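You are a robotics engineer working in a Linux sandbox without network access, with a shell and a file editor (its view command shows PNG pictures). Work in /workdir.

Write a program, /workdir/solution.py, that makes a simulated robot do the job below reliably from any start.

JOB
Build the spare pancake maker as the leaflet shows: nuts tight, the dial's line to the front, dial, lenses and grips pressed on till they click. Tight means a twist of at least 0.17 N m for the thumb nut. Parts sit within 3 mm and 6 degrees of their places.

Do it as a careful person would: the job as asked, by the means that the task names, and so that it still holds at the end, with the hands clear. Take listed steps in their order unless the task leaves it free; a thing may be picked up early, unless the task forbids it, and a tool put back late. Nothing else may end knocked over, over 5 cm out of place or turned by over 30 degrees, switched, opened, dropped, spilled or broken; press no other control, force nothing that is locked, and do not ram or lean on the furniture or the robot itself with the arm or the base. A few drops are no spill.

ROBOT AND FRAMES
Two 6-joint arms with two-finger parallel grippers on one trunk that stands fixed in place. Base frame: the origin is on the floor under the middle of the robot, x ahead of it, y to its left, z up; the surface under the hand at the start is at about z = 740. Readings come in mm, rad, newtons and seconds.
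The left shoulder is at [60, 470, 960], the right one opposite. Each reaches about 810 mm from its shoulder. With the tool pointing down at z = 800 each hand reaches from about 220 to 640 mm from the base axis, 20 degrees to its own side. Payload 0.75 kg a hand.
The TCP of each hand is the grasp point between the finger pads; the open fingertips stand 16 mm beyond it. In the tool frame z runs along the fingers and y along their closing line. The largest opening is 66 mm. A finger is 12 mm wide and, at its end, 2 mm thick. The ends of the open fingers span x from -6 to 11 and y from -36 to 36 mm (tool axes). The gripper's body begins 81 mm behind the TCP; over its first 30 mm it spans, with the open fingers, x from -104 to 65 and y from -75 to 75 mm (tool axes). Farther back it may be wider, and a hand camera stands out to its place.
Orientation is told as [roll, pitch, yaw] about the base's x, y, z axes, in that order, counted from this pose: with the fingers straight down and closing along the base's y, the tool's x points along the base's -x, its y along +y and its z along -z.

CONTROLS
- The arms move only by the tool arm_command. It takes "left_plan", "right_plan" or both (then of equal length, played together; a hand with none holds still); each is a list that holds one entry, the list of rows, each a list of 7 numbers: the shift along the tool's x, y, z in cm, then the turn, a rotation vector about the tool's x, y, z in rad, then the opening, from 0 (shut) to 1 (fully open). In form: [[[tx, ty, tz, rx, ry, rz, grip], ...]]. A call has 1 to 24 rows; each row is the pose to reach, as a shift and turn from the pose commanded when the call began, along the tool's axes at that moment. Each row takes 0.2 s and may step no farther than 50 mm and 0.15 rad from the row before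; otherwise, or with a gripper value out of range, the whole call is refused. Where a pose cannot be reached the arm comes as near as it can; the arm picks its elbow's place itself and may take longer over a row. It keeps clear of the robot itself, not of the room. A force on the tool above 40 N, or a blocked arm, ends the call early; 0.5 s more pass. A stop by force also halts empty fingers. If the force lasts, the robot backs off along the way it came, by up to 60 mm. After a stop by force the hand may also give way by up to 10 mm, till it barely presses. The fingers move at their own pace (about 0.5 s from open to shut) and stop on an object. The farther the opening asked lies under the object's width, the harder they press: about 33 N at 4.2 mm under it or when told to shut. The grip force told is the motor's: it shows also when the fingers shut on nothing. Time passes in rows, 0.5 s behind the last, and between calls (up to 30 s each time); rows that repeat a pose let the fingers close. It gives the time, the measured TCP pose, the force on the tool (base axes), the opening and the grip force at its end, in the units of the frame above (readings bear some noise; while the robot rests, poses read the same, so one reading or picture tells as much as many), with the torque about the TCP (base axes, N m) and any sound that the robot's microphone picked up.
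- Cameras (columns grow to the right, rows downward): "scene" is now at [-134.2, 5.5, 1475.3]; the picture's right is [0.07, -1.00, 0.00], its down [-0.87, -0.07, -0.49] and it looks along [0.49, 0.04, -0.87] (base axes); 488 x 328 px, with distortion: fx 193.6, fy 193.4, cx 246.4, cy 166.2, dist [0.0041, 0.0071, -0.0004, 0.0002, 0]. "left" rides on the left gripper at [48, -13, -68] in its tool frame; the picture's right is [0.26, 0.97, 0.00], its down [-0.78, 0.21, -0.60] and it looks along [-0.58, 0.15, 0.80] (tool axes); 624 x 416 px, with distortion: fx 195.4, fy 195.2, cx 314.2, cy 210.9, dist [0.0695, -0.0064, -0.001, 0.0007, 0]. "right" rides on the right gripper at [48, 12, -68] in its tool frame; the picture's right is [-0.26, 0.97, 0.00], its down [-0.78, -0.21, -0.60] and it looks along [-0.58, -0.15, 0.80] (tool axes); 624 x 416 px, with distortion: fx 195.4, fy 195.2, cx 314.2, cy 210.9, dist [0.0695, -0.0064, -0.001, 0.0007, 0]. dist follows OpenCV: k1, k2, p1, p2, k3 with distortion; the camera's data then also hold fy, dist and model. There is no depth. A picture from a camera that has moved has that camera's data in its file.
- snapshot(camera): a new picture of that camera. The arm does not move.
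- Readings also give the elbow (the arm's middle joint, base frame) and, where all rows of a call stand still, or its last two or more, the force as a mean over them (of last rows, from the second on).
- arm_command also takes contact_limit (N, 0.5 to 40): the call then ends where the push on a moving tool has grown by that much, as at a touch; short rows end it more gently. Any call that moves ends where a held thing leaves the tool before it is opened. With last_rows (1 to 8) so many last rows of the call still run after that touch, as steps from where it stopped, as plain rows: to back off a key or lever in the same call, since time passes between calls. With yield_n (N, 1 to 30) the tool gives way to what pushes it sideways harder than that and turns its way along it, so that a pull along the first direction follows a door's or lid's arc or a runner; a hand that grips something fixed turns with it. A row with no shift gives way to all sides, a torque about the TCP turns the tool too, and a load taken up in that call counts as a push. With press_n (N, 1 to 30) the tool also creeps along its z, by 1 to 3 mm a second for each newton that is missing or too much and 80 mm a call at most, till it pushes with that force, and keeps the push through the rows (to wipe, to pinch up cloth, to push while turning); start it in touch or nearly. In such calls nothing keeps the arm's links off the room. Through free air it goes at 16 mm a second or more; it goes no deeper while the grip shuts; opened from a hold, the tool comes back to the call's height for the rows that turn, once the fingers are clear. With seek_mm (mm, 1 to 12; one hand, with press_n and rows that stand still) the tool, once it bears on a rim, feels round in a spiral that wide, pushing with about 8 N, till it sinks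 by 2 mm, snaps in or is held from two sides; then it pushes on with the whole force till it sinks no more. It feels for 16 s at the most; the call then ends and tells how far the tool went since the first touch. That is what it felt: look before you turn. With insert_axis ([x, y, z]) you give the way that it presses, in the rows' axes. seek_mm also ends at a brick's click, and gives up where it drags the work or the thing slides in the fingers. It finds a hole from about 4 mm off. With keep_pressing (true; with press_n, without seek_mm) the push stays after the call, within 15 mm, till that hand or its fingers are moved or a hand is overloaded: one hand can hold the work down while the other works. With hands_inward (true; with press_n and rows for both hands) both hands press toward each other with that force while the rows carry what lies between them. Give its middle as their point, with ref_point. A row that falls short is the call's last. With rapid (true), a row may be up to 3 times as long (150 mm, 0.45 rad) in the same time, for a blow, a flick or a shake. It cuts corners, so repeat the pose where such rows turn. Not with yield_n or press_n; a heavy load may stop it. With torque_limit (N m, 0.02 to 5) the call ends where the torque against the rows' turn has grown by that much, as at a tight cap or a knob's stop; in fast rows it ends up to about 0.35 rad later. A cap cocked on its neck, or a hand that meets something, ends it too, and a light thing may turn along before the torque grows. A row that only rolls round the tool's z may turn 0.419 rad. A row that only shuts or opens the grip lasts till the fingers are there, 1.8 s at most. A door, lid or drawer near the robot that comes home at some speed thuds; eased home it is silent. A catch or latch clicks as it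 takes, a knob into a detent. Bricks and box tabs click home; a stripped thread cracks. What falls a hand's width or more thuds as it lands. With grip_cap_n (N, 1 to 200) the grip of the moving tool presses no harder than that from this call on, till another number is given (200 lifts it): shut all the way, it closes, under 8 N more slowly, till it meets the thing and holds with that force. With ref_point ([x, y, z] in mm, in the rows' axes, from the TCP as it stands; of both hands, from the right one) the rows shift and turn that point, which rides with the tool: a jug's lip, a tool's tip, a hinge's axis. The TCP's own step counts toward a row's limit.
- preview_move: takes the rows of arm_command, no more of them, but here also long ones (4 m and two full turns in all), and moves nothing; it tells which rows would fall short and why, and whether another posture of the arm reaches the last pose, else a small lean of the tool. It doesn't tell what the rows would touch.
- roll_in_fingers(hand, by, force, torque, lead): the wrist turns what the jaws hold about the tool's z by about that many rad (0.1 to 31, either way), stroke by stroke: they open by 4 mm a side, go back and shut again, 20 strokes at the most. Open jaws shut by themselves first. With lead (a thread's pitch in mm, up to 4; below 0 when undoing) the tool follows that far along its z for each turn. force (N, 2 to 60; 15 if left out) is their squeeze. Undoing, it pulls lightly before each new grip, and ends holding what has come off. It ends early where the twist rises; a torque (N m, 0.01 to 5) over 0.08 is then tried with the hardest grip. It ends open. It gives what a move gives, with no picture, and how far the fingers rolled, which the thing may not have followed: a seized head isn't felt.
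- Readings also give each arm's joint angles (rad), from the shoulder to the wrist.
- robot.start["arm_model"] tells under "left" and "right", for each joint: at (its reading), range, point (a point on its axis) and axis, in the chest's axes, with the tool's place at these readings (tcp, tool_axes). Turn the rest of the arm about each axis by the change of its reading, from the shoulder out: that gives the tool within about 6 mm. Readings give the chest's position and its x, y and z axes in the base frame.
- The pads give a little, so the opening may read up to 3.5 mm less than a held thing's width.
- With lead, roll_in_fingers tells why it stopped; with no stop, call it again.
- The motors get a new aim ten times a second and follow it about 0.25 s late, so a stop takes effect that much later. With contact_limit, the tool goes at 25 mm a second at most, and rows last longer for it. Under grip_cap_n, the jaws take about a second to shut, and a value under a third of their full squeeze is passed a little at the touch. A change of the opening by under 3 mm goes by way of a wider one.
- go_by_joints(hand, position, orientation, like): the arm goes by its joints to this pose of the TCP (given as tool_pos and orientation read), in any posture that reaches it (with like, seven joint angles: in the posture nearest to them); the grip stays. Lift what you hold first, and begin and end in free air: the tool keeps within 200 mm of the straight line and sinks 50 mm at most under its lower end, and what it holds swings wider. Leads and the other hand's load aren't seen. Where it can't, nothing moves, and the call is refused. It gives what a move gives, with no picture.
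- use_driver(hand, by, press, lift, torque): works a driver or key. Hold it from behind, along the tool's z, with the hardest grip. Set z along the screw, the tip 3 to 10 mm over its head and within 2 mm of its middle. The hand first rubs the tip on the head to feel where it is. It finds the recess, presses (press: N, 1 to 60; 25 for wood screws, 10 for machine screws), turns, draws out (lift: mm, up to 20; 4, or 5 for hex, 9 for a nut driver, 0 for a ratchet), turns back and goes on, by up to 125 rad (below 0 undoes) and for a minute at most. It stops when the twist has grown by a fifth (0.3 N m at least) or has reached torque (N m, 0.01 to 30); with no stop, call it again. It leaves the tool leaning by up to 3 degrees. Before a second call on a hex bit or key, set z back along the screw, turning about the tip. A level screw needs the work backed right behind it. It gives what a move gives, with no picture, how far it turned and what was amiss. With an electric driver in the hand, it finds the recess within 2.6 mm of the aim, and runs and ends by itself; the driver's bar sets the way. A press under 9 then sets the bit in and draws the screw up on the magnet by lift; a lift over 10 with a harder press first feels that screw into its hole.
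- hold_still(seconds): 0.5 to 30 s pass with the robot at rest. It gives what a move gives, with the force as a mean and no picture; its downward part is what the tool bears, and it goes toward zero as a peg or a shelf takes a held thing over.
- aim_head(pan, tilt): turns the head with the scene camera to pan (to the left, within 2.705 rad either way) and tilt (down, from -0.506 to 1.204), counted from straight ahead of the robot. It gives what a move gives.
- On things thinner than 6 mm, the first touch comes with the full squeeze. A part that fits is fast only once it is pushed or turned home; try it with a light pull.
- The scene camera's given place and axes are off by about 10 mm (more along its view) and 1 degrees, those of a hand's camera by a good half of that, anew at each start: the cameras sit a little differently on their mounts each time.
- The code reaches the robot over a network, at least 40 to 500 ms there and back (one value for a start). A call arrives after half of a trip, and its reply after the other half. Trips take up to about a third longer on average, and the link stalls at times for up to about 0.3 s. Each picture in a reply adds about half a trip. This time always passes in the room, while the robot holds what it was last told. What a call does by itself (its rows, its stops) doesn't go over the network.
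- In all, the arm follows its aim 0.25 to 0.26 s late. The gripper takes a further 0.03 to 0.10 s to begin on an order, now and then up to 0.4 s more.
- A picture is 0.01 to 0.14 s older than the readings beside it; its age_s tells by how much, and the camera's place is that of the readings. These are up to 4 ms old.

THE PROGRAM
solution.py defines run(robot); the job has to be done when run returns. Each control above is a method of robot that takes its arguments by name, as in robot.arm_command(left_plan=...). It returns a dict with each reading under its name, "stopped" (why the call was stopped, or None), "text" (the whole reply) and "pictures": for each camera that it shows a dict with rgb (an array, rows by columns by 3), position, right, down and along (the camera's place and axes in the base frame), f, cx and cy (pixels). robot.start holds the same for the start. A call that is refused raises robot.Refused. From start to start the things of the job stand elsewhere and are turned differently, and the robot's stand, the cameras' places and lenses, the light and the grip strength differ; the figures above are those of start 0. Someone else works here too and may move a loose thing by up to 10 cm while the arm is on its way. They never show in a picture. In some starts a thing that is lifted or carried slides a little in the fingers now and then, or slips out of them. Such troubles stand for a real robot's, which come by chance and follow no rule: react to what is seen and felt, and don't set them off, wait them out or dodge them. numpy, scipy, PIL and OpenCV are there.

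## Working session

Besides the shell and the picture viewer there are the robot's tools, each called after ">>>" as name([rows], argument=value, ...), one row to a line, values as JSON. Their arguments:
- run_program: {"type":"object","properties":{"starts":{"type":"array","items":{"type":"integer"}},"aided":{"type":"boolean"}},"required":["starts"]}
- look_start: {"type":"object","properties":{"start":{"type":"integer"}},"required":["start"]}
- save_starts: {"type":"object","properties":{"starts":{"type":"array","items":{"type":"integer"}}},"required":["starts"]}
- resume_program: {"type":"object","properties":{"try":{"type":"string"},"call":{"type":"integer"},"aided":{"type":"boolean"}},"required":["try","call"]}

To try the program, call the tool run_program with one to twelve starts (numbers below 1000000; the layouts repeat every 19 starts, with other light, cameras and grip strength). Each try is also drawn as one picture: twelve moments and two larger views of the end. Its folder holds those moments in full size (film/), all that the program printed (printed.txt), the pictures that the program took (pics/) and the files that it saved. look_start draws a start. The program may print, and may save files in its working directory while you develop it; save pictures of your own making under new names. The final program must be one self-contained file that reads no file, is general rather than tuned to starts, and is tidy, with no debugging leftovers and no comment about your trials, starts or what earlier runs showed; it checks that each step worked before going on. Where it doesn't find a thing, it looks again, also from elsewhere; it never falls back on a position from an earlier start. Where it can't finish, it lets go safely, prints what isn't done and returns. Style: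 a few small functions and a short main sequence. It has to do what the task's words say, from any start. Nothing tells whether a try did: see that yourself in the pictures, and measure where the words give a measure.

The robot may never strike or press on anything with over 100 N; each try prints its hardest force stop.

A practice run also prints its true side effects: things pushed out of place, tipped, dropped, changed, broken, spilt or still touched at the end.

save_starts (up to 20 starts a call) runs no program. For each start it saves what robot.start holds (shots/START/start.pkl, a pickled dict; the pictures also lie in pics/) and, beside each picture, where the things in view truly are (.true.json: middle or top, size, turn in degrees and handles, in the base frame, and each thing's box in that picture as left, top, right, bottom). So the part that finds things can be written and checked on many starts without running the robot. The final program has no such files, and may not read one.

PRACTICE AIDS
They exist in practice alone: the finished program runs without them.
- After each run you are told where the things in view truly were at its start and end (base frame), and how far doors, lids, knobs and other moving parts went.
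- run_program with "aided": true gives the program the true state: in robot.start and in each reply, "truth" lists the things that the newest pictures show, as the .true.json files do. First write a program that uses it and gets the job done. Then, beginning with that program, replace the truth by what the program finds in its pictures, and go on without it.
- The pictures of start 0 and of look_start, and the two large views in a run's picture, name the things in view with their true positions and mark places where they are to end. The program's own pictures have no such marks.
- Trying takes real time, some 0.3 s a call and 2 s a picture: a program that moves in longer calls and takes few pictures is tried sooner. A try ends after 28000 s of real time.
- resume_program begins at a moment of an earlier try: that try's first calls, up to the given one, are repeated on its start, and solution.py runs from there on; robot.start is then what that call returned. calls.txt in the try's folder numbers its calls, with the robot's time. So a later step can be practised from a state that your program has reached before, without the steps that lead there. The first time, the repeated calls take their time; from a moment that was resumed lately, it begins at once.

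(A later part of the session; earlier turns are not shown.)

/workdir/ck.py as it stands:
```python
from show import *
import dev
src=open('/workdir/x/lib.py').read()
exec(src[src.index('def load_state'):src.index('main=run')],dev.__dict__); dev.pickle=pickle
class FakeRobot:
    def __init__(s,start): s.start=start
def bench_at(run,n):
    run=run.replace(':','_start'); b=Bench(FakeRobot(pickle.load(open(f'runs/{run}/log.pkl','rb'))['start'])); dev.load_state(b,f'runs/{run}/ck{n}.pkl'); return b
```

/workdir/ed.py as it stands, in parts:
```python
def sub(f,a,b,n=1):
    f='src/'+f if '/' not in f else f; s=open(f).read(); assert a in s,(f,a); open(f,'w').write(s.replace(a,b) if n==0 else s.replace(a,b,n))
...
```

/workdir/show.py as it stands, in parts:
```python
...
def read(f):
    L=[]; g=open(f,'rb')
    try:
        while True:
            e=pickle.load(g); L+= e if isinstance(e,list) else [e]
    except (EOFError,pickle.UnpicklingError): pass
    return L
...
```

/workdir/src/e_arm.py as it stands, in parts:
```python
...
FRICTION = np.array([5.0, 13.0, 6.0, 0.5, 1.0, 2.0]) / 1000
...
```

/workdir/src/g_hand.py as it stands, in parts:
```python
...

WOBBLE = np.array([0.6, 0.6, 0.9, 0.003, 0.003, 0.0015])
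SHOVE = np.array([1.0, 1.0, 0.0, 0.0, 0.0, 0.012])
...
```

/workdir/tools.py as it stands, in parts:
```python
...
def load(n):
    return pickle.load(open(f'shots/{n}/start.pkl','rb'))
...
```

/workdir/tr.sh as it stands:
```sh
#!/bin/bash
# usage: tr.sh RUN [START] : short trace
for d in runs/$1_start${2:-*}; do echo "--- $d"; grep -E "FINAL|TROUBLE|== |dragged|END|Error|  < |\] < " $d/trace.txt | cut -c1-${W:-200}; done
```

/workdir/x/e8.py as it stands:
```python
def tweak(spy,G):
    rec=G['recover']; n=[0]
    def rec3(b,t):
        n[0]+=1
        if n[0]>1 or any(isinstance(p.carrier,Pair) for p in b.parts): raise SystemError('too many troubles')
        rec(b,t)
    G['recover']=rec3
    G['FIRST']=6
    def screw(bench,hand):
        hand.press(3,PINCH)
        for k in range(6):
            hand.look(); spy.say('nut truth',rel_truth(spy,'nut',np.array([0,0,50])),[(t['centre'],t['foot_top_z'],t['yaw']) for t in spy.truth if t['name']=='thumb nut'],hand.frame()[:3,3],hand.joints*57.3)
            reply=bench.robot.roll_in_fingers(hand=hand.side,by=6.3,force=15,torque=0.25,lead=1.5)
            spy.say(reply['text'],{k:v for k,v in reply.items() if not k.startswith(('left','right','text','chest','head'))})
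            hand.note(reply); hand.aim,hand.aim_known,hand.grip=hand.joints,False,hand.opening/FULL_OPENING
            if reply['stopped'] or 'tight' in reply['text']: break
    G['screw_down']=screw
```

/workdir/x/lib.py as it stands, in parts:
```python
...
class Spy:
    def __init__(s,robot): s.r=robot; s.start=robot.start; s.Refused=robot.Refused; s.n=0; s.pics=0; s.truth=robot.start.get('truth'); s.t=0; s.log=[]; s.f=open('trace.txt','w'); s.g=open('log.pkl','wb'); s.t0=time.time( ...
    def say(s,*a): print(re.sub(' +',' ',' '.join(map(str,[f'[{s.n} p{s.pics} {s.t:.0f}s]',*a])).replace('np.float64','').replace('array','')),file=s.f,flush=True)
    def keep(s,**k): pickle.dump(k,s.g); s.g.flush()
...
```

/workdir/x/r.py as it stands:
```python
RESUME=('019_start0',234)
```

```bash
cd /workdir && export OMP_NUM_THREADS=1 && python - <<'E'
from ed import *
sub('g_hand.py','WOBBLE = np.array([0.6, 0.6, 0.9, 0.003, 0.003, 0.0015])','WOBBLE = np.array([1.8, 1.8, 1.0, 0.005, 0.005, 0.002])')
E
./build.sh x/lib.py x/e8.py x/r.py
```

```text
(no output)
```

>>> resume_program(try="019_start0", call=234, aided=true)

```text
start 0: the program ran to its end; ended at 964 s after 245 calls; force stops 0; side effects: none; picture: runs/022_start0/film.png
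truly, at the start (base frame, mm): pancake maker housing middle [508.0, -20.0, 769.0], turned -80.0 degrees; thermostat middle [377.0, 190.0, 760.0], turned -145.0 degrees; heat fuse middle [557.0, 317.0, 748.0], turned -18.0 degrees; control cover middle [313.0, 360.0, 758.0], turned 109.0 degrees; heat shield middle [543.0, 201.0, 752.0], turned -102.0 degrees; insulator middle [464.0, -252.0, 753.0], turned 27.0 degrees; insulator middle [383.0, -213.0, 753.0], turned 105.0 degrees; insulator middle [309.0, -55.0, 753.0], turned 167.0 degrees; heating element middle [467.0, 440.0, 764.0], turned -107.0 degrees; hot plate middle [634.0, -365.0, 755.0], turned 96.0 degrees; heat dial middle [318.0, 266.0, 748.0], turned -73.0 degrees; red lens middle [422.0, 257.0, 748.0], turned -8.0 degrees; green lens middle [303.0, 167.0, 748.0], turned -110.0 degrees; thumb nut middle [322.0, 124.0, 747.0], turned 114.0 degrees; handle grip middle [404.0, -276.0, 757.0], turned -100.0 degrees; thumb nut middle [438.0, -196.0, 747.0], turned -64.0 degrees
truly, at the end (base frame, mm): pancake maker housing middle [345.0, 8.0, 769.0], turned 11.0 degrees; thermostat middle [377.0, 190.0, 760.0], turned -145.0 degrees; heat fuse middle [557.0, 317.0, 748.0], turned -18.0 degrees; control cover middle [313.0, 360.0, 758.0], turned 109.0 degrees; hot plate middle [339.0, 40.0, 797.0], turned 11.0 degrees; heat dial middle [318.0, 266.0, 748.0], turned -73.0 degrees; red lens middle [422.0, 257.0, 748.0], turned -8.0 degrees; thumb nut middle [400.0, 129.0, 800.0], turned -158.0 degrees; handle grip middle [228.0, 18.0, 804.0], turned -106.0 degrees; thumb nut middle [279.0, -50.0, 800.0], turned 160.0 degrees; handle grip middle [450.0, 62.0, 804.0], turned 133.0 degrees; element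 rest middle [479.0, 436.0, 750.0], turned -107.0 degrees
The pancake maker is built.
```

```bash
cd /workdir; awk '/== fit_part/{f=1} f' runs/022_start0/trace.txt | grep -vE "^(left|right|chest|head|t:)|settle|\] - |see .* ok" | cut -c1-330 | head -120
```

```text
[294 p67 524s] == fit_part ('plate', 'left', 4.2, ([550.6, -25.9, 740. ]), '->', ([ 0., 0., 42.]), 'lean', 14) ('plate', 'right', 4.2, ([550.6, -25.9, 740. ]), '->', ([ 0., 0., 42.]), 'lean', 14)
[307 p69 550s] opening 11.3
[316 p71 565s] opening 11.3
[319 p73 567s] in hand [ 0.1 -0.3 0.2 -0.3 -0.2 -0. ] 11.3
[319 p73 567s] in hand [ 0.1 -0.2 -0.7 -0.3 0.2 -0.1] 11.3
[323 p75 578s] at [ 3.5 -0.3 84.3] -0.6 0.3 truth (([ 3.7, -0.1, 83. ]), -1, 1)
[329 p77 586s] at [-1.5 0.1 58.9] 0.6 0.2 truth (([-0.4, -0.2, 58. ]), 0, 0)
[332 p77 592s] TAP [ 0.9 -0.5 5.4]
[334 p77 596s] TAP [-0.3 -0. 1.1]
[339 p79 601s] FINAL plate [ 0.3 -0.7 0. ] [ 0.2 -0.2 0.1] truth (([ 0.6, -0.4, 42. ]), 0, 0) wall 419 cpu 19
[339 p79 601s] #### CALL 339 step 12 nut
[339 p79 601s] == fit_part ('nut', 'right', 1.6, ([ 449.6, -187.5, 739.7]), '->', ([-76.4, -76.4, 47. ]), 'lean', 0)
[349 p81 620s] opening 22.9
[351 p82 622s] in hand [ 1.2 0.9 0.3 -0.8 0.7 0.1] 22.9
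[353 p83 627s] at [-78.9 -77.7 83.5] 0.2 0.4 truth (([-78. , -76.8, 83. ]), -53, 1)
[356 p84 631s] at [-76.4 -76.4 60.1] 0.1 0.3 truth (([-75.8, -76.2, 60. ]), -54, 1)
[357 p84 633s] TAP [-0.2 0.5 3.6]
[360 p84 638s] press 3 [ 0. -0.1 0.1] h (([-75.1, -75.5, 51.7]), -0.0, 0.5) 21.6
[361 p85 638s] nut truth (([-76.1, -77.2, 53. ]), -70, 0) [([457.0, 193.0, 747.0], [740.0, 755.0], 111.0), ([280.0, -49.0, 800.0], [793.0, 808.0], -58.0)] [290.5 -42.2 813.7] [61.7 35.2 86.6 0.2 58.9 6.9]
[362 p85 665s] < roll_in_fingers ['fingers rolled: 2.496', 'strokes: 5', 'stopped: the arm has no room for the strokes'] the arm has no room for the strokes
[362 p85 665s] t: 664.9
fingers rolled: 2.496
strokes: 5
stopped: the arm has no room for the strokes {'stopped': 'the arm has no room for the strokes', 't': 664.9, 'fingers rolled': 2.496, 'strokes': 5, 'truth': [{'name': 'pancake maker housing', 'centre': [345.0, 11.0, 769.0], 'size': [191.0, 254.0, 58.0], 'yaw': 12.0, 'tilt': 0, 'foot_top_z': [740.0, 798.0]}, {'name': 'thermostat',
[367 p86 671s] FINAL nut [-1.2 -1.4 1.6] [ 0.9 -0.5 0. ] truth (([-76.1, -77.2, 52. ]), 149, 0) wall 598 cpu 22
[367 p86 671s] #### CALL 367 step 13 nut
[367 p86 671s] == fit_part ('nut', 'left', 1.6, ([466.2, 200.1, 740. ]), '->', ([76.4, 76.4, 47. ]), 'lean', 0)
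[377 p88 690s] opening 22.9
[379 p89 692s] in hand [ 0.3 -0. 0.2 -0.1 -0.1 0.1] 22.9
[382 p90 699s] at [78.9 76.2 84.2] -105.5 0.9 truth (([78.2, 76.1, 83. ]), 7, 0)
[384 p91 701s] at [75.5 76.5 58.6] -105.0 0.3 truth (([75.3, 76.7, 58. ]), 8, 1)
[387 p91 706s] TAP [ 0.3 -0.5 3.9]
[389 p91 709s] press 3 [-0.1 0.1 -0. ] h (([76.4, 76.9, 53.1]), -105.0, 0.5) 22.9
[390 p92 709s] nut truth (([76.2, 76.5, 53. ]), 8, 0) [([397.0, 133.0, 800.0], [793.0, 808.0], 20.0), ([280.0, -49.0, 800.0], [792.0, 807.0], 161.0)] [404.5 140. 815.7] [-44.8 34.9 86.8 -1.3 58.4 77.2]
[391 p92 780s] < roll_in_fingers ['fingers rolled: 3.334', 'strokes: 4'] None
[391 p92 780s] t: 779.5
fingers rolled: 3.334
strokes: 4 {'stopped': None, 't': 779.5, 'fingers rolled': 3.334, 'strokes': 4, 'truth': [{'name': 'pancake maker housing', 'centre': [345.0, 8.0, 769.0], 'size': [191.0, 254.0, 58.0], 'yaw': 11.0, 'tilt': 0, 'foot_top_z': [740.0, 798.0]}, {'name': 'thermostat', 'centre': [377.0, 190.0, 760.0], 'size': [34.0, 31.0, 40.0], 'yaw':
[392 p93 780s] nut truth (([-75.9, -76.3, 52. ]), 149, 0) [([399.0, 129.0, 800.0], [792.0, 807.0], 179.0), ([279.0, -50.0, 800.0], [792.0, 807.0], 160.0)] [406.1 137.6 810.6] [-45.1 36.2 85.4 -0.2 59.5 142.7]
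[393 p93 827s] < roll_in_fingers ['fingers rolled: 0.0', 'strokes: 0', 'stopped: the grip shut on nothing'] the grip shut on nothing
[393 p93 827s] t: 826.9
fingers rolled: 0.0
strokes: 0
stopped: the grip shut on nothing {'stopped': 'the grip shut on nothing', 't': 826.9, 'fingers rolled': 0.0, 'strokes': 0, 'truth': [{'name': 'pancake maker housing', 'centre': [345.0, 8.0, 769.0], 'size': [191.0, 254.0, 58.0], 'yaw': 11.0, 'tilt': 0, 'foot_top_z': [740.0, 798.0]}, {'name': 'thermostat', 'centre': [377.0, 190.0,
[398 p94 832s] see nut NO q=0.68 n=81 chi=33 [ 3.3 -1.8 5.9] [ 0.9 1. -0.1]
[398 p94 832s] FINAL nut [ 4.3 -2.2 3. ] [-0.1 0.4 0. ] truth (([77.1, 76.3, 52. ]), -169, 0) wall 905 cpu 24
[398 p94 832s] #### CALL 398 step 14 grip
[398 p94 832s] == fit_part ('grip', 'right', 1.3, ([ 416.9, -268. , 740.6]), '->', ([-113.4, 0. , 47. ]), 'lean', 0)
[408 p96 849s] opening 24.8
[410 p97 851s] in hand [-0.2 -0.2 -0.4 0. 0.2 -0.3] 24.8
[412 p98 857s] see plate NO q=0.59 n=285 chi=29 [ 1.5 0.3 -0.1] [-0.2 0.6 -0.6]
[412 p98 857s] at [-116.4 -1.9 97.3] -14.0 0.8 truth (([-117.6, -3. , 98. ]), -116, 0)
[415 p99 860s] at [-114.4 -1.4 74.1] -14.5 0.6 truth (([-114.1, -0.6, 75. ]), -117, 1)
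[418 p99 866s] TAP [-0.5 0.3 2.5]
[422 p99 873s] press 4 [ 0.3 0.2 -0.3] h (([-112.1, -0.1, 47.1]), -15.0, 0.7) 24.8
[423 p99 874s] < arm_command ['heard: snap'] None
[423 p99 874s] press 8 [ 0. -0.4 -1. ] h (([-112.1, -0.5, 46.1]), -15.0, 0.7) 24.8
[427 p100 878s] FINAL grip [ 1.2 -0.6 0.4] [ 0.3 0.5 -0. ] truth (([-112., -0., 47.]), -117, 0) wall 1019 cpu 27
[427 p100 878s] #### CALL 427 step 15 grip
[427 p100 878s] == fit_part ('grip', 'right', 4.8, ([ 293.5, -237.1, 740.1]), '->', ([113.4, 0. , 47. ]), 'lean', 28)
[434 p102 889s] opening 24.8
[436 p103 891s] in hand [ 0.6 -0. 0.2 0. -0.2 -0. ] 24.8
[440 p104 903s] see plate NO q=0.32 n=38 chi=2 [ 0.2 -0.1 -0.7] [0. 0.1 0.1]
[440 p104 903s] at [113.5 0.8 97. ] -180.0 0.6 truth (([115.7, 2.6, 97. ]), 122, 0)
[445 p105 910s] at [115.8 -0.7 76.4] -180.0 0.3 truth (([116.3, 0.4, 77. ]), 122, 1)
[447 p105 914s] TAP [1.3 1.4 1.2]
[450 p106 916s] at [112.9 -0.7 76. ] -179.8 0.1 truth (([113.2, -0. , 76. ]), 122, 1)
[452 p106 920s] TAP [0.6 1.9 0.5]
[457 p107 926s] at [113.4 -1.6 77.6] 179.9 0.2 truth (([113.2, -0. , 78. ]), 122, 1)
[460 p107 931s] TAP [ 0.4 -0.2 0.6]
[462 p108 932s] at [113.6 -0.7 77. ] -179.9 0.6 truth (([113.4, 1. , 77. ]), 122, 0)
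[465 p108 938s] TAP [1.4 0.6 5.8]
[469 p108 945s] press 4 [-0.6 -0.1 -0.4] h (([113. , -0.4, 47.8]), 180.0, 0.5) 24.8
[470 p108 946s] < arm_command ['heard: snap'] None
[470 p108 946s] press 8 [-0.2 -0.4 -0.9] h (([112.7, -0.8, 46.8]), 179.7, 0.4) 24.8
[474 p109 952s] FINAL grip [-0.3 -0.2 -0.5] [0.3 0. 0.1] truth (([113.4, 1. , 47. ]), 122, 0) wall 1202 cpu 30
[479 p109 964s] END wall 1219 cpu 31
```

View /workdir/runs/022_start0/film.png

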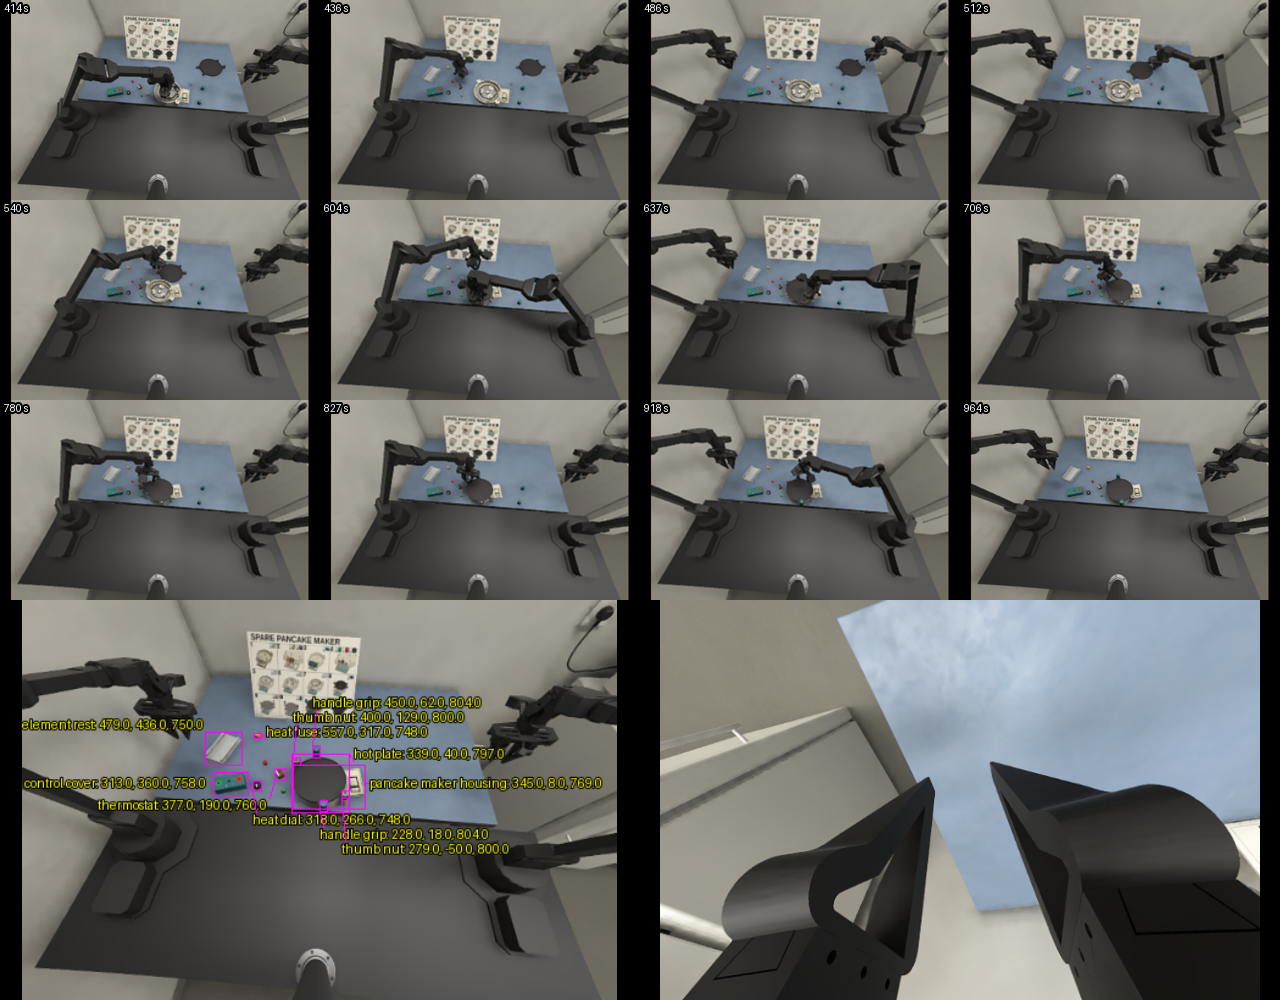

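```bash
cd /workdir && export OMP_NUM_THREADS=1
cat tools.py | head -30; cat dev.py | head -40; python - <<'E'
import pickle
s=pickle.load(open('/workdir/shots/0/start.pkl','rb')); print(s.keys()); print({k:v for k,v in s['pictures']['left'].items() if k!='rgb'}); print(s['text'][:900])
E
grep -A14 "roll_in_fingers \[" runs/022_start0/trace.txt | head -40 | cut -c1-200
```

```text
import pickle, json, numpy as np, cv2, glob, os
def load(n):
    return pickle.load(open(f'shots/{n}/start.pkl','rb'))
def truth(n):
    d={}
    out=[]
    for c in ['scene','left','right']:
        for t in json.load(open(f'shots/{n}/pics/000_{c}.true.json'))['things']:
            k=(t['name'],tuple(t['centre']))
            if k not in d:
                d[k]=t; out.append(t)
    return out
def save(name,rgb,s=1):
    if s!=1: rgb=cv2.resize(rgb,None,fx=s,fy=s,interpolation=cv2.INTER_CUBIC)
    cv2.imwrite(name,rgb[...,::-1])
def proj(pic,P):
    P=np.atleast_2d(P)-pic['position']; c=P@np.array([pic['right'],pic['down'],pic['along']]).T
    x,y=c[:,0]/c[:,2],c[:,1]/c[:,2]; k1,k2,p1,p2,k3=pic['dist']; r=x*x+y*y; d=1+k1*r+k2*r*r
    return np.c_[pic['f']*(x*d+2*p1*x*y+p2*(r+2*x*x))+pic['cx'],pic['fy']*(y*d+p1*(r+2*y*y)+2*p2*x*y)+pic['cy']]
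def crop(pic,P,w,s):
    u=proj(pic,P)[0]
    return cv2.resize(cv2.getRectSubPix(pic['rgb'],(w,w),(float(round(u[0])),float(round(u[1]))))[::-1,::-1],None,fx=s,fy=s,interpolation=cv2.INTER_CUBIC)
def grid(ims,n):
    ims=list(ims)
    while len(ims)%n: ims.append(ims[0]*0)
    return np.vstack([np.hstack(ims[i:i+n]) for i in range(0,len(ims),n)])
import pickle, json, glob, os, sys
exec(''.join(open(f).read() for f in sorted(glob.glob('/workdir/src/[a-y]_*.py'))))
from tools import load, truth, save, grid
np.set_printoptions(suppress=True,linewidth=200,precision=2)
def overlay(view,rgb,items,s=3,box=None,flip=True):
    im=cv2.resize(rgb,None,fx=s,fy=s,interpolation=cv2.INTER_CUBIC)
    allp=[]
    for k,(solids,frame) in enumerate(items):
        o=Outline(view,solids,frame,[it for j,it in enumerate(items) if j!=k])
        if len(o.points)==0: continue
        px=o.pixels(frame); off,cl=o.match(frame,1.5); allp.append(px)
        for p,d,c in zip(px,off,cl):
            cv2.circle(im,tuple(np.rint(((p+0.5)*s-0.5)*16).astype(int)),14,(0,255,0) if c>0.2 and abs(d)<0.6 else (255,0,255),-1,cv2.LINE_AA,4)
    if box is not None:
        c=np.vstack(allp); c=(c.min(0)+c.max(0))/2 if len(box)==2 else np.array(box[2:])
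        im=cv2.getRectSubPix(im,(int(box[0]*s),int(box[1]*s)),(float(round(c[0]*s)),float(round(c[1]*s))))
    return im[::-1,::-1] if flip else im
def readpose(r,h): return pose(r[h+'_tool_pos'],Rotation.from_euler('xyz',r[h+'_orientation']).as_matrix()@np.diag([-1,1,-1]))
def darkmask(L,h):
    m=np.percentile(np.array([e['pic']['rgb'].max(2) for e in L if e['h']==h]),85,axis=0)<95
    return cv2.dilate(cv2.morphologyEx(m.astype(np.uint8),cv2.MORPH_OPEN,np.ones((3,3))),np.ones((7,7)))>0
def rect(view,frame,z,x0,x1,y0,y1,s,gridstep=10):
    X,Y=np.meshgrid(np.arange(x0,x1,1/s),np.arange(y1,y0,-1/s))
    im=view.colours(view.project(carry(frame,np.stack([X,Y,0*X+z],-1)))).astype(np.uint8).copy()
    for x in range(int(np.ceil(x0/gridstep))*gridstep,int(x1),gridstep):
        for y in range(int(np.ceil(y0/gridstep))*gridstep,int(y1),gridstep):
            cv2.circle(im,(int(round((x-x0)*s)),int(round((y1-y)*s))),2 if x%50==0 and y%50==0 else 1,(255,0,0) if x*y else (0,160,0),-1)
    return im
_sp=spaced
def bundle(make,par,free,views,frames,iters=6,reach=2.0,fixpose=False,priors=None,verbose=True,psig=5.0):
    """adjust model params + per-view poses"""
    global spaced
    par=dict(par); frames=list(frames)
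    for it in range(iters):
        rows=[];rhs=[];ws=[]
        nP=len(free); n=nP+6*len(views)
        A=np.zeros((n,n)); b=np.zeros(n); res=[]
        for k,(v,F) in enumerate(zip(views,frames)):
            rec=[]
            def sp1(l): s=_sp(l); rec.append(s); return s
dict_keys(['stopped', 'text', 't', 'left_tool_pos', 'left_orientation', 'left_ft_force', 'left_wrist_torque', 'left_opening', 'left_grip_force', 'left_joint angles', 'left_elbow', 'right_tool_pos', 'right_orientation', 'right_ft_force', 'right_wrist_torque', 'right_opening', 'right_grip_force', 'right_joint angles', 'right_elbow', 'chest position', 'chest axes', 'head pan, tilt', 'pictures', 'arm_model'])
{'position': array([ 296.2,   67.8, 1086.9]), 'right': array([-0.2508,  0.9678,  0.0224]), 'down': array([0.7848, 0.1897, 0.5901]), 'along': array([ 0.5668,  0.1656, -0.807 ]), 'f': 195.4, 'cx': 314.2, 'cy': 210.9, 'fy': 195.2, 'dist': array([ 0.0695, -0.0064, -0.001 ,  0.0007,  0.    ]), 'model': 'radial', 'age_s': 0.098}
t: 0.0
left_tool_pos: [343.6, 80.7, 1017.7]
left_orientation: [0.019, 0.014, -0.004]
left_ft_force: [0.2, -0.7, -0.4]
left_wrist_torque: [0.02, -0.02, -0.02]
left_opening: 65.9
left_grip_force: 0.1
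left_joint angles: [0.941, 0.461, 0.0, 1.059, 0.002, 1.646, 0.937]
left_elbow: [170.0, 318.9, 1202.0]
right_tool_pos: [390.9, -233.8, 1003.2]
right_orientation: [-0.012, 0.017, 0.002]
right_ft_force: [-0.7, 0.3, 0.1]
right_wrist_torque: [-0.05, 0.03, 0.03]
right_opening: 65.9
right_grip_force: 0.1
right_joint angles: [0.62, 0.183, 0.0, 1.525, 0.002, 1.454, 0.616]
right_elbow: [152.1, -403.9, 1244.1]
chest position: [-0.0, 0.2, 960.0]
chest axes: [[1.0, 0.0, 0.0], [0.0, 1.0, 0.0], [0.0, 0.0, 1.0]]
head pan, tilt: [0.075, 1.063]
[362 p85 665s] < roll_in_fingers ['fingers rolled: 2.496', 'strokes: 5', 'stopped: the arm has no room for the strokes'] the arm has no room for the strokes
[362 p85 665s] t: 664.9
left_tool_pos: [360.9, 460.3, 941.8]
left_orientation: [-0.037, -0.005, 0.003]
left_ft_force: [0.3, -0.3, 1.0]
left_wrist_torque: [-0.03, 0.0, 0.01]
left_opening: 20.4
left_grip_force: 0.1
left_joint angles: [0.009, -0.11, 0.0, 2.105, 0.04, 1.141, -0.005]
left_elbow: [86.0, 470.1, 1265.0]
right_tool_pos: [282.7, -55.8, 813.8]
right_orientation: [-0.016, -0.025, -1.829]
right_ft_force: [1.6, 1.1, -0.2]
right_wrist_torque: [0.03, -0.1, 0.12]
right_opening: 23.1
--
[391 p92 780s] < roll_in_fingers ['fingers rolled: 3.334', 'strokes: 4'] None
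[391 p92 780s] t: 779.5
left_tool_pos: [396.5, 132.0, 809.9]
left_orientation: [-0.009, -0.018, 3.009]
left_ft_force: [2.6, -2.0, -0.4]
left_mean force: [2.72, -2.23, 0.78]
left_wrist_torque: [0.02, 0.03, -0.01]
left_opening: 65.5
left_grip_force: 0.2
left_joint angles: [0.787, 0.632, 0.0, 1.491, 0.003, 1.038, -2.491]
left_elbow: [219.2, 310.1, 1166.9]
right_tool_pos: [350.9, -478.5, 938.9]
right_orientation: [0.009, 0.044, -0.052]
right_ft_force: [-0.7, 0.3, 1.0]
right_mean force: [0.13, -0.03, -0.04]
--
[393 p93 827s] < roll_in_fingers ['fingers rolled: 0.0', 'strokes: 0', 'stopped: the grip shut on nothing'] the grip shut on nothing
[393 p93 827s] t: 826.9
left_tool_pos: [394.0, 127.8, 803.4]
left_orientation: [0.019, 0.037, -0.138]
left_ft_force: [-2.7, 3.2, 4.1]
left_mean force: [-2.6, 2.89, 3.68]
left_wrist_torque: [-0.15, 0.02, 0.08]
left_opening: 27.7
```

```bash
cd /workdir && sed -n 171,244p runs/019_start3/trace.txt | sed 's/np.float64//g; s/array//g; s/  */ /g' | grep -v "\] - " | cut -c1-170; echo; sed -n 19,86p runs/019_start10/trace.txt | sed 's/np.float64//g; s/array//g; s/  */ /g' | grep -E "at |TAP|in hand|FINAL|==|see shield" | cut -c1-170
```

```text
[172 p46 322s] #### CALL 172 step 8 insulator
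[172 p46 322s] == fit_part ('insulator', 'left', (4.6), ([539.8, 104.7, 740. ]), '->', ([-39. , -22.5, 12. ]), 'lean', 14)
[177 p47 336s] see insulator NO q=0.00 n=89 chi=0 [0. 0. 0.] [0. 0. 0.]
[177 p47 336s] see insulator NO q=0.00 n=89 chi=0 [0. 0. 0.] [0. 0. 0.]
[177 p47 336s] see insulator NO q=0.00 n=89 chi=0 [0. 0. 0.] [0. 0. 0.]
[177 p47 336s] !!!! TROUBLE the insulator is not where it was ['run', 'advance', 'fit_part', 'pick', 'grasp', 'track']
[180 p48 344s] see housing ok q=0.77 n=787 chi=7 [-4.1 1.8 -0.1] [ 0.1 0.3 -0.1]
[180 p48 344s] see plate ok q=0.68 n=399 chi=3 [ 0. 1.3 -1.7] [0.2 0. 0. ]
[182 p49 348s] see element ok q=0.81 n=346 chi=0 [-0.4 0.5 0. ] [0. 0.1 0. ]
[182 p49 348s] see dial ok q=0.81 n=60 chi=0 [-0.2 0.1 -0. ] [ 0. 0. -0.]
[182 p49 348s] see nut ok q=0.76 n=80 chi=0 [-0. 0. -0.] [ 0. 0. -0.]
[182 p49 348s] see nut ok q=0.89 n=68 chi=0 [0.1 0. 0. ] [-0. -0. 0.6]
[184 p50 352s] see housing ok q=0.76 n=1425 chi=8 [-2. 2.3 0.4] [0.2 0.2 0.1]
[184 p50 352s] see element ok q=0.86 n=376 chi=1 [-0.3 -0.2 -0.3] [-0.1 -0. -0. ]
[184 p50 352s] see cover ok q=0.79 n=462 chi=2 [-1.2 -1.3 0.2] [-0.1 0. -0. ]
[184 p50 352s] see thermostat ok q=0.70 n=192 chi=1 [-1. 1.4 0.1] [ 0. 0. -0.2]
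[184 p50 352s] see grip ok q=0.88 n=90 chi=25 [ 2.3 -2.9 0.1] [-0. -0. 0.1]
[184 p50 352s] see grip ok q=0.71 n=100 chi=1 [-0.9 0.3 -0.1] [ 0. -0. 4.1]
[184 p50 352s] see dial ok q=0.71 n=98 chi=2 [ 0.4 0.3 -0.1] [-0. 0. -0.]
[184 p50 352s] see nut ok q=0.67 n=57 chi=2 [-0.2 -0.1 -0.3] [ 0. 0. -0.9]
[184 p50 352s] see nut ok q=0.72 n=83 chi=2 [ 0. -0.3 -0.2] [0. 0. 0.1]
[184 p50 352s] see red lens ok q=0.82 n=28 chi=0 [ 0.3 0.5 -0. ] [ 0. -0. -0.8]
[184 p50 352s] see green lens ok q=0.91 n=42 chi=0 [-0.4 0. -0. ] [-0. -0. 0.3]
[186 p51 357s] see housing ok q=0.69 n=1225 chi=1 [ 0.5 -0.6 -1.4] [-0.1 -0. -0.1]
[186 p51 357s] see element ok q=0.84 n=260 chi=1 [ 0.2 0. -1.1] [-0. -0.1 0. ]
[186 p51 357s] see cover ok q=0.75 n=363 chi=4 [ 0.6 -0.1 0.1] [0.1 0.1 0. ]
[186 p51 357s] see thermostat ok q=0.75 n=164 chi=0 [-0.1 -0.1 0. ] [-0. 0. -0.1]
[186 p51 357s] see grip ok q=0.81 n=94 chi=0 [0.1 0.2 0.1] [-0. 0. 0.]
[186 p51 357s] see fuse ok q=0.68 n=101 chi=0 [-0.1 1. -0. ] [ 0. -0. -0.3]
[186 p51 357s] see nut ok q=0.69 n=82 chi=1 [ 0. 0.1 -0.2] [-0. 0. 0.2]
[186 p51 357s] see red lens ok q=0.96 n=24 chi=2 [-0.3 0.1 -0.1] [-0. 0. -0.1]
[186 p51 357s] see green lens ok q=0.85 n=42 chi=1 [ 0.3 0.3 -0.1] [ 0. -0. 0.1]
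[186 p51 357s] see insulator NO q=0.09 n=82 chi=1 [-2.9 -1.6 -0. ] [0. 0. 0.]
[188 p52 362s] see housing ok q=0.64 n=1383 chi=6 [2.1 1.1 1. ] [ 0.1 -0.2 -0.1]
[188 p52 362s] see plate ok q=0.60 n=460 chi=1 [-0.1 0.2 -1. ] [ 0.1 -0. -0. ]
[188 p52 362s] see cover ok q=0.81 n=258 chi=10 [ 1.4 -0.1 -1.5] [-0. -0.1 0. ]
[188 p52 362s] see grip ok q=0.73 n=58 chi=11 [0.5 0.3 0.2] [-0. 0.1 0.1]
[188 p52 362s] see dial ok q=0.72 n=80 chi=2 [-0.3 -0.1 0.1] [-0. 0. 0.1]
[188 p52 362s] see nut ok q=0.74 n=82 chi=4 [0.4 0.2 0.4] [ 0. -0.1 0.2]
[188 p52 362s] see nut ok q=0.87 n=54 chi=1 [0.1 0.2 0.2] [ 0. -0. -2.]
[188 p52 362s] see red lens ok q=0.85 n=42 chi=1 [ 0.1 -0.1 -0.2] [ 0. -0. 0.2]
[188 p52 362s] see green lens ok q=0.90 n=41 chi=0 [ 0. 0. -0.] [-0. 0. 0.]
[188 p52 362s] see insulator NO q=0.17 n=104 chi=4 [-8. 2.9 0. ] [-0. -0. -0.]
[188 p52 362s] see insulator NO q=0.18 n=104 chi=7 [-8.4 7.9 0. ] [-0. -0. 0.1]
[188 p52 362s] see insulator NO q=0.25 n=104 chi=30 [-13. -13.7 0. ] [ 0. -0. -0.1]
[188 p52 362s] see insulator NO q=0.25 n=104 chi=4 [-3.6 -4.8 -0. ] [ 0. -0. 0.]
[191 p53 371s] see element ok q=0.80 n=376 chi=2 [-0.4 -0.8 -0.9] [-0.2 -0.1 0. ]
[191 p53 371s] see cover ok q=0.80 n=302 chi=11 [-1.8 -0.6 -0.4] [-0.2 -0. -0.2]
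[191 p53 371s] see grip ok q=0.66 n=92 chi=7 [ 0.1 -0.5 0.1] [ 0. 0. -0.]
[191 p53 371s] see dial ok q=0.72 n=79 chi=3 [-0.4 0. 0.5] [ 0.1 -0. 0.1]
[191 p53 371s] see fuse ok q=0.62 n=106 chi=1 [-0.2 -0.1 0.1] [0. 0. 0.1]
[191 p53 371s] see nut ok q=0.71 n=82 chi=4 [0.1 0.3 0.5] [-0.1 -0. 0.4]
[191 p53 371s] see nut ok q=0.73 n=82 chi=0 [0.1 0. 0.1] [-0. -0. -0.1]
[191 p53 371s] see red lens ok q=0.88 n=41 chi=0 [-0. 0.1 -0. ] [0. 0. 0.1]
[191 p53 371s] see green lens ok q=0.82 n=28 chi=0 [ 0.1 0.1 -0. ] [0. 0. 0.]
[191 p53 371s] see insulator NO q=0.19 n=99 chi=5 [-9.2 0.9 0. ] [-0. -0. 0.]
[191 p53 371s] see insulator NO q=0.23 n=104 chi=24 [ -6.7 -15.3 0.1] [ 0. -0. -0.1]
[191 p53 371s] see insulator NO q=0.21 n=100 chi=11 [ 5.3 10.6 0. ] [-0. -0. -0.9]
[191 p53 371s] see insulator NO q=0.25 n=104 chi=5 [-7.4 4.1 -0. ] [-0. 0. 0.2]
[191 p53 371s] see insulator NO q=0.18 n=105 chi=1 [-4. -0. -0.] [-0. -0. 0.]
[195 p54 381s] see housing ok q=0.77 n=807 chi=2 [-1.8 0.5 0.4] [ 0. 0.2 -0. ]
[195 p54 381s] see plate ok q=0.63 n=668 chi=9 [ 1.8 1.4 -2. ] [ 0.1 -0. 0.2]
[197 p55 384s] see plate ok q=0.70 n=509 chi=2 [ 0.3 -0.9 -1.1] [-0.1 -0. 0.1]
[199 p56 388s] see housing ok q=0.74 n=955 chi=2 [-0.7 -0.1 1.2] [-0.1 0. 0. ]
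[199 p56 388s] see plate ok q=0.66 n=595 chi=2 [ 0.5 0.5 -0.9] [0.1 0.1 0.1]
[199 p56 388s] see insulator ok q=0.91 n=104 chi=0 [-0.4 0.2 0.1] [-0. 0. -1.1]
[199 p56 388s] see grip ok q=0.75 n=47 chi=1 [-0.1 0.4 0.2] [-0. 0. 0.3]
[199 p56 388s] see insulator ok q=0.84 n=87 chi=0 [0.2 0.7 0.1] [-0. 0. -1.8]
[199 p56 388s] found insulator [ 326.4 -199.3 740.1] -2
[199 p56 388s] #### CALL 199 step 8 insulator

[30 p12 90s] == fit_part ('shield', 'left', (4.1), ([539.7, 256.2, 740. ]), '->', ([ 0., 0., 10.]), 'lean', 14)
[35 p13 104s] see shield ok q=0.90 n=443 chi=4 [-3.2 -0.4 -0. ] [-0.1 0. 0. ]
[37 p14 107s] see shield ok q=0.88 n=387 chi=0 [0.1 0.1 0. ] [-0.1 -0. 0. ]
[41 p15 114s] see shield ok q=0.87 n=299 chi=1 [ 0.1 -0.2 0.4] [-0.1 -0.2 0. ]
[41 p15 114s] in hand [-0. -0.2 0.2 -0.1 0. 0.2] 25.1
[45 p16 129s] see shield ok q=0.84 n=297 chi=0 [0.1 0.1 0. ] [-0.1 0.2 0. ]
[45 p16 129s] at [ 2. -0.6 52.5] -0.0 0.8 truth (([ 2.5, -1. , 51. ]), -120, 1)
[49 p17 135s] see shield ok q=0.90 n=298 chi=0 [-0. -0. -0.] [ 0. -0.1 0. ]
[49 p17 135s] at [ 0.3 0.3 33. ] -0.0 0.1 truth (([ 0.4, 0. , 32. ]), -120, 0)
[50 p17 139s] TAP [ 0.7 -0.6 2.4]
[53 p18 142s] see shield ok q=0.90 n=298 chi=0 [ 0. 0. -0.] [ 0. -0. 0.1]
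[53 p18 142s] at [ 0.1 -0.3 32.6] 0.1 0.2 truth (([ 0.4, 0. , 32. ]), -120, 0)
[54 p18 146s] TAP [ 0.6 -0.2 1.2]
[59 p19 153s] see shield ok q=0.89 n=298 chi=0 [-0. -0. -0.] [ 0. -0. -0.]
[59 p19 153s] at [ 0.9 0.4 33.9] -0.0 0.1 truth (([ 0.4, 0. , 33. ]), -120, 0)
[62 p19 160s] TAP [-0.9 1.2 -1.4]
[67 p20 167s] see shield ok q=0.88 n=299 chi=0 [0. 0. 0.] [ 0. -0. -0.]
[67 p20 167s] at [-0.7 -0.1 36.5] -0.0 0.1 truth (([-0.6, -0. , 36. ]), -120, 0)
[70 p20 174s] TAP [-0. 0.1 1.7]
[73 p21 177s] see shield ok q=0.89 n=297 chi=0 [-0.1 -0. 0. ] [-0.1 0.4 -0. ]
[73 p21 177s] at [ 0.2 -0.2 33.8] -0.2 0.1 truth (([ 0.4, 0. , 33. ]), -120, 0)
[76 p21 184s] TAP [-1.2 0. 1.5]
[80 p22 189s] see shield ok q=0.90 n=297 chi=0 [-0. -0. -0.] [-0. 0.1 0. ]
[80 p22 189s] at [ 0.3 0.2 32.2] -0.1 0.2 truth (([ 0.4, 0. , 31. ]), -120, 0)
[82 p22 194s] TAP [ 1.1 -0.1 3.7]
[90 p23 208s] see shield ok q=0.89 n=407 chi=1 [-0.1 0.8 0.3] [-0.1 -0.1 -0.3]
[90 p23 208s] FINAL shield [-0.1 0.8 0.3] [-0.1 -0.1 -0.3] truth (([ 0.4, 0. , 10. ]), -120, 0) wall 386 cpu 21
```

```bash
cd /workdir && sed -n 275,381p runs/019_start3/trace.txt | sed 's/np.float64//g; s/array//g; s/  */ /g' | grep -E " at |TAP|in hand|FINAL|==|see (insu|hous)|TROUBLE" | cut -c1-170 | head -60; SZ=330,260 S=1.2 N=3 python show.py 019:3 65 66 67 -65 -66 -70
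```

```text
[224 p62 429s] == fit_part ('insulator', 'right', (3.8), ([ 326.1, -199.1, 740. ]), '->', ([ 39. , -22.5, 12. ]), 'lean', 7)
[227 p63 436s] see insulator ok q=0.89 n=87 chi=3 [-0. 1.3 0.8] [ 0.1 0. -0.6]
[229 p64 438s] see insulator ok q=0.89 n=91 chi=1 [-0.4 0.1 0. ] [-0. -0. 0.4]
[235 p65 446s] see insulator ok q=0.85 n=78 chi=0 [ 0.2 0.1 -0.1] [ 0.1 -0.1 0. ]
[235 p65 446s] in hand [ 0.4 0.2 -0.5 0.1 -0.3 -0. ] 31.8
[238 p66 456s] see housing ok q=0.71 n=701 chi=13 [ 2.1 -2.2 0.5] [-0.3 -0. 0.2]
[238 p66 456s] see insulator ok q=0.81 n=97 chi=0 [ 0.1 0.1 -0.1] [ 0. -0. 0.]
[238 p66 456s] at [ 36.3 -20.1 55.2] -30.4 0.4 truth (([ 36.1, -21.1, 55. ]), -107, 0)
[242 p67 461s] see housing ok q=0.69 n=506 chi=2 [ 0.4 -0.3 -0. ] [-0.1 0. -0.1]
[242 p67 461s] see insulator ok q=0.80 n=97 chi=0 [0. 0. 0.] [ 0. -0. 0.]
[242 p67 461s] at [ 39.5 -22.3 33.4] -29.8 0.7 truth (([ 39. , -22.4, 33. ]), -106, 0)
[243 p67 464s] TAP [0.5 0.4 1.5]
[248 p68 469s] see housing ok q=0.71 n=530 chi=1 [ 0.1 -0.1 -0.1] [-0. 0. 0.1]
[248 p68 469s] see insulator ok q=0.82 n=97 chi=0 [-0. -0. 0.] [0. 0. 0.]
[248 p68 469s] at [ 38.9 -21.5 36.4] -30.2 0.3 truth (([ 39.1, -21.4, 36. ]), -107, 0)
[251 p68 474s] TAP [0.4 0.8 1.9]
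[255 p69 478s] see housing ok q=0.70 n=503 chi=3 [0.3 0.2 0.3] [-0. 0. 0.2]
[255 p69 478s] see insulator ok q=0.78 n=97 chi=0 [ 0. -0. -0.] [-0. 0. 0.]
[255 p69 478s] at [ 39.3 -22.7 33.1] -30.3 0.1 truth (([ 40. , -22.4, 33. ]), -106, 0)
[256 p69 481s] TAP [-0.5 0.6 2. ]
[258 p70 482s] see housing ok q=0.70 n=514 chi=1 [-0. -0. -0.1] [0. 0. 0.1]
[258 p70 482s] see insulator ok q=0.79 n=97 chi=0 [-0. -0. 0.] [0. 0. 0.]
[258 p70 482s] at [ 39.2 -22.7 34.3] -30.2 0.2 truth (([ 39. , -22.4, 34. ]), -106, 1)
[260 p70 486s] TAP [1.2 0.9 2. ]
[263 p71 489s] see housing ok q=0.71 n=506 chi=0 [-0.1 0.1 0.1] [-0. 0. -0.]
[263 p71 489s] see insulator ok q=0.80 n=97 chi=0 [ 0. 0. -0.] [-0. -0. -0.]
[263 p71 489s] at [ 39.5 -22.4 34.1] -29.9 0.3 truth (([ 40. , -22.4, 34. ]), -106, 1)
[266 p71 494s] TAP [ 0.6 -0.2 0.7]
[270 p72 498s] see housing ok q=0.71 n=530 chi=3 [0.3 0.4 0.1] [0. 0. 0.2]
[270 p72 498s] see insulator ok q=0.79 n=97 chi=0 [-0. 0. -0.] [-0. 0. -0.]
[270 p72 498s] at [ 38.5 -22.6 34.3] -30.3 0.5 truth (([ 38.9, -23.4, 34. ]), -106, 1)
[273 p72 503s] TAP [ 0.2 -0.4 -1. ]
[278 p73 508s] see housing ok q=0.71 n=530 chi=0 [ 0.2 0.1 -0.1] [-0. -0. 0.]
[278 p73 508s] see insulator ok q=0.78 n=97 chi=0 [ 0. 0. -0.] [ 0. -0. 0.]
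[278 p73 508s] at [ 38.9 -23.3 35.5] -29.9 0.4 truth (([ 39.9, -23.4, 35. ]), -106, 1)
[281 p73 513s] TAP [-0.8 -0.1 -1.4]
[283 p74 515s] see housing ok q=0.71 n=510 chi=6 [ 0.1 -0.5 0.1] [-0.1 0. 0. ]
[283 p74 515s] see insulator ok q=0.78 n=97 chi=0 [-0. -0. 0.1] [ 0.1 -0.1 -0. ]
[283 p74 515s] at [ 39.3 -22.9 34. ] -30.1 0.1 truth (([ 40. , -22.4, 33. ]), -106, 0)
[285 p74 519s] TAP [-0.3 -0.6 -1.7]
[289 p75 523s] see housing ok q=0.71 n=512 chi=1 [-0.3 0.2 0. ] [0. 0. 0.]
[289 p75 523s] see insulator ok q=0.82 n=97 chi=0 [ 0. 0. -0.] [-0. 0.1 0. ]
[289 p75 523s] at [ 38.6 -22.7 33.5] -30.0 0.3 truth (([ 38.9, -23.4, 33. ]), -106, 1)
[292 p75 528s] TAP [-0. -0.6 -2.1]
[297 p76 534s] see housing ok q=0.71 n=512 chi=2 [0.4 0.1 0.1] [0. 0. 0.]
[297 p76 534s] see insulator ok q=0.80 n=97 chi=0 [ 0. 0. -0.] [0. 0. 0.]
[297 p76 534s] at [ 39.2 -22.2 35.2] -30.0 0.3 truth (([ 40. , -22.4, 35. ]), -106, 1)
[300 p76 539s] TAP [0.5 0.8 1.5]
[303 p77 542s] see housing ok q=0.71 n=503 chi=1 [-0.1 -0.2 0.1] [-0. 0. -0.]
[303 p77 542s] see insulator ok q=0.77 n=97 chi=0 [-0. -0. 0.] [ 0. -0. 0.]
[303 p77 542s] at [ 39.3 -22.1 33.2] -30.0 0.2 truth (([ 40. , -22.4, 33. ]), -105, 1)
[306 p77 547s] TAP [-0.4 0.4 -0.9]
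[308 p78 548s] see housing ok q=0.71 n=504 chi=1 [ 0.2 0.2 -0.2] [ 0. -0. -0.1]
[308 p78 548s] see insulator ok q=0.79 n=97 chi=0 [ 0. 0. -0.] [0. 0. 0.]
[308 p78 548s] at [ 39.7 -22.8 33.7] -29.7 0.2 truth (([ 40. , -22.4, 33. ]), -105, 1)
[311 p78 553s] TAP [ 0.6 -1. 0.3]
```

View /workdir/v/a.png

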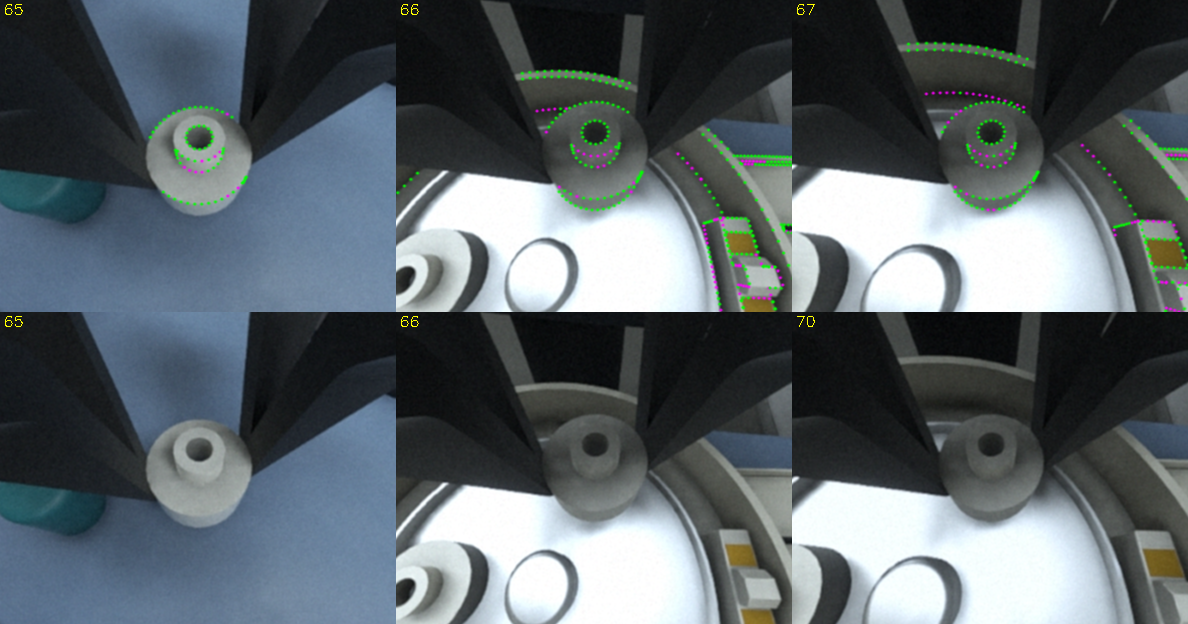

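```bash
cd /workdir && export OMP_NUM_THREADS=1 && cat > t42.py <<'E'
from show import *
np.set_printoptions(precision=1,suppress=True,linewidth=200)
for f in sorted(glob.glob('runs/018*/log.pkl')+glob.glob('runs/019*/log.pkl')+glob.glob('runs/022*/log.pkl')):
  L=read(f)
  for h in ('left','right'):
    M=[e for e in L if e['tag']=='move' and e['h']==h and not e.get('pair')]
    out=[]
    for j in range(6):
        D=[]
        for a,b in zip(M,M[1:]):
            if not(a['learn'] and b['learn']) or a['held']!=b['held'] or np.abs(a['goal']-b['goal']).max()>0.08 or np.abs(a['goal']-a['q']).max()>0.15: continue
            sa,sb=[np.sign(e['goal'][j]-e['q'][j])*(abs(e['goal'][j]-e['q'][j])>0.0005) for e in (a,b)]
            mv=[abs(e['after'][j]-e['q'][j])>0.001 for e in (a,b)]
            ra,rb=[(e['goal']-e['after']+e['bias'])[j]+s*FRICTION[j] for e,s in ((a,sa),(b,sb))]
            if sa*sb<0: D.append((ra-rb)*sa/2*1000)
        out.append(f'{np.median(D):5.1f}±{np.std(D):3.1f}({len(D):2d})' if D else '      -      ')
    print(f[5:17].ljust(13),h[0],*out)
E
python t42.py
```

```text
018_start0/l  l       -        13.5±1.7(26)   5.4±1.9( 4)   0.1±1.3(45)   0.3±2.4(46)   1.9±1.2(24)
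018_start0/l  r       -        13.1±0.0( 1)       -         1.0±0.0( 1)       -             -      
018_start2/l  l   4.2±0.9( 2)  13.7±1.4(19)   5.4±1.5( 4)   1.1±1.4(37)   0.1±2.4(56)   2.5±1.0(26)
018_start2/l  r       -             -             -             -             -             -      
018_start7/l  l   6.0±0.0( 1)  13.6±2.0(24)   4.7±1.2( 6)   0.2±2.0(30)  -0.6±2.8(38)   2.3±1.3(17)
018_start7/l  r   5.4±0.0( 1)  11.8±1.2( 5)       -         1.1±0.8( 2)  -1.3±0.9( 2)  -0.0±0.0( 1)
019_start0/l  l       -        12.1±1.6(11)   3.0±0.0( 1)   0.1±1.1(12)   0.1±2.6(13)   2.0±0.8( 6)
019_start0/l  r       -        13.3±0.9(10)   2.3±0.0( 1)   0.6±1.9(11)   1.0±1.5(13)   2.9±1.2( 9)
019_start10/  l   4.7±0.0( 1)  12.4±1.2( 9)   3.2±2.1( 4)   0.9±0.9( 5)  -0.1±3.3(10)   2.0±0.7( 7)
019_start10/  r   4.8±0.2( 2)  13.7±1.5(14)   3.3±1.9( 6)   0.8±1.6(19)  -0.3±2.0(17)   3.2±1.1(11)
019_start3/l  l   3.3±0.4( 3)  13.0±0.4( 8)   3.6±2.2( 2)  -0.3±1.5( 7)  -1.2±1.5( 8)   1.5±0.5( 3)
019_start3/l  r       -        13.7±1.3(13)   3.3±0.9( 2)   0.9±1.3(16)  -1.3±3.6(22)   2.8±1.1(11)
019_start7/l  l       -             -             -             -             -             -      
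019_start7/l  r       -             -             -             -             -             -      
022_start0/l  l   5.8±0.3( 2)  12.9±0.9(10)   5.7±1.0( 2)   0.3±1.7( 8)   1.2±2.8( 6)   3.5±1.2( 6)
022_start0/l  r       -        13.7±1.2(12)   6.6±0.2( 2)   1.4±1.3(13)   0.2±2.1(11)   2.2±1.7(19)
```

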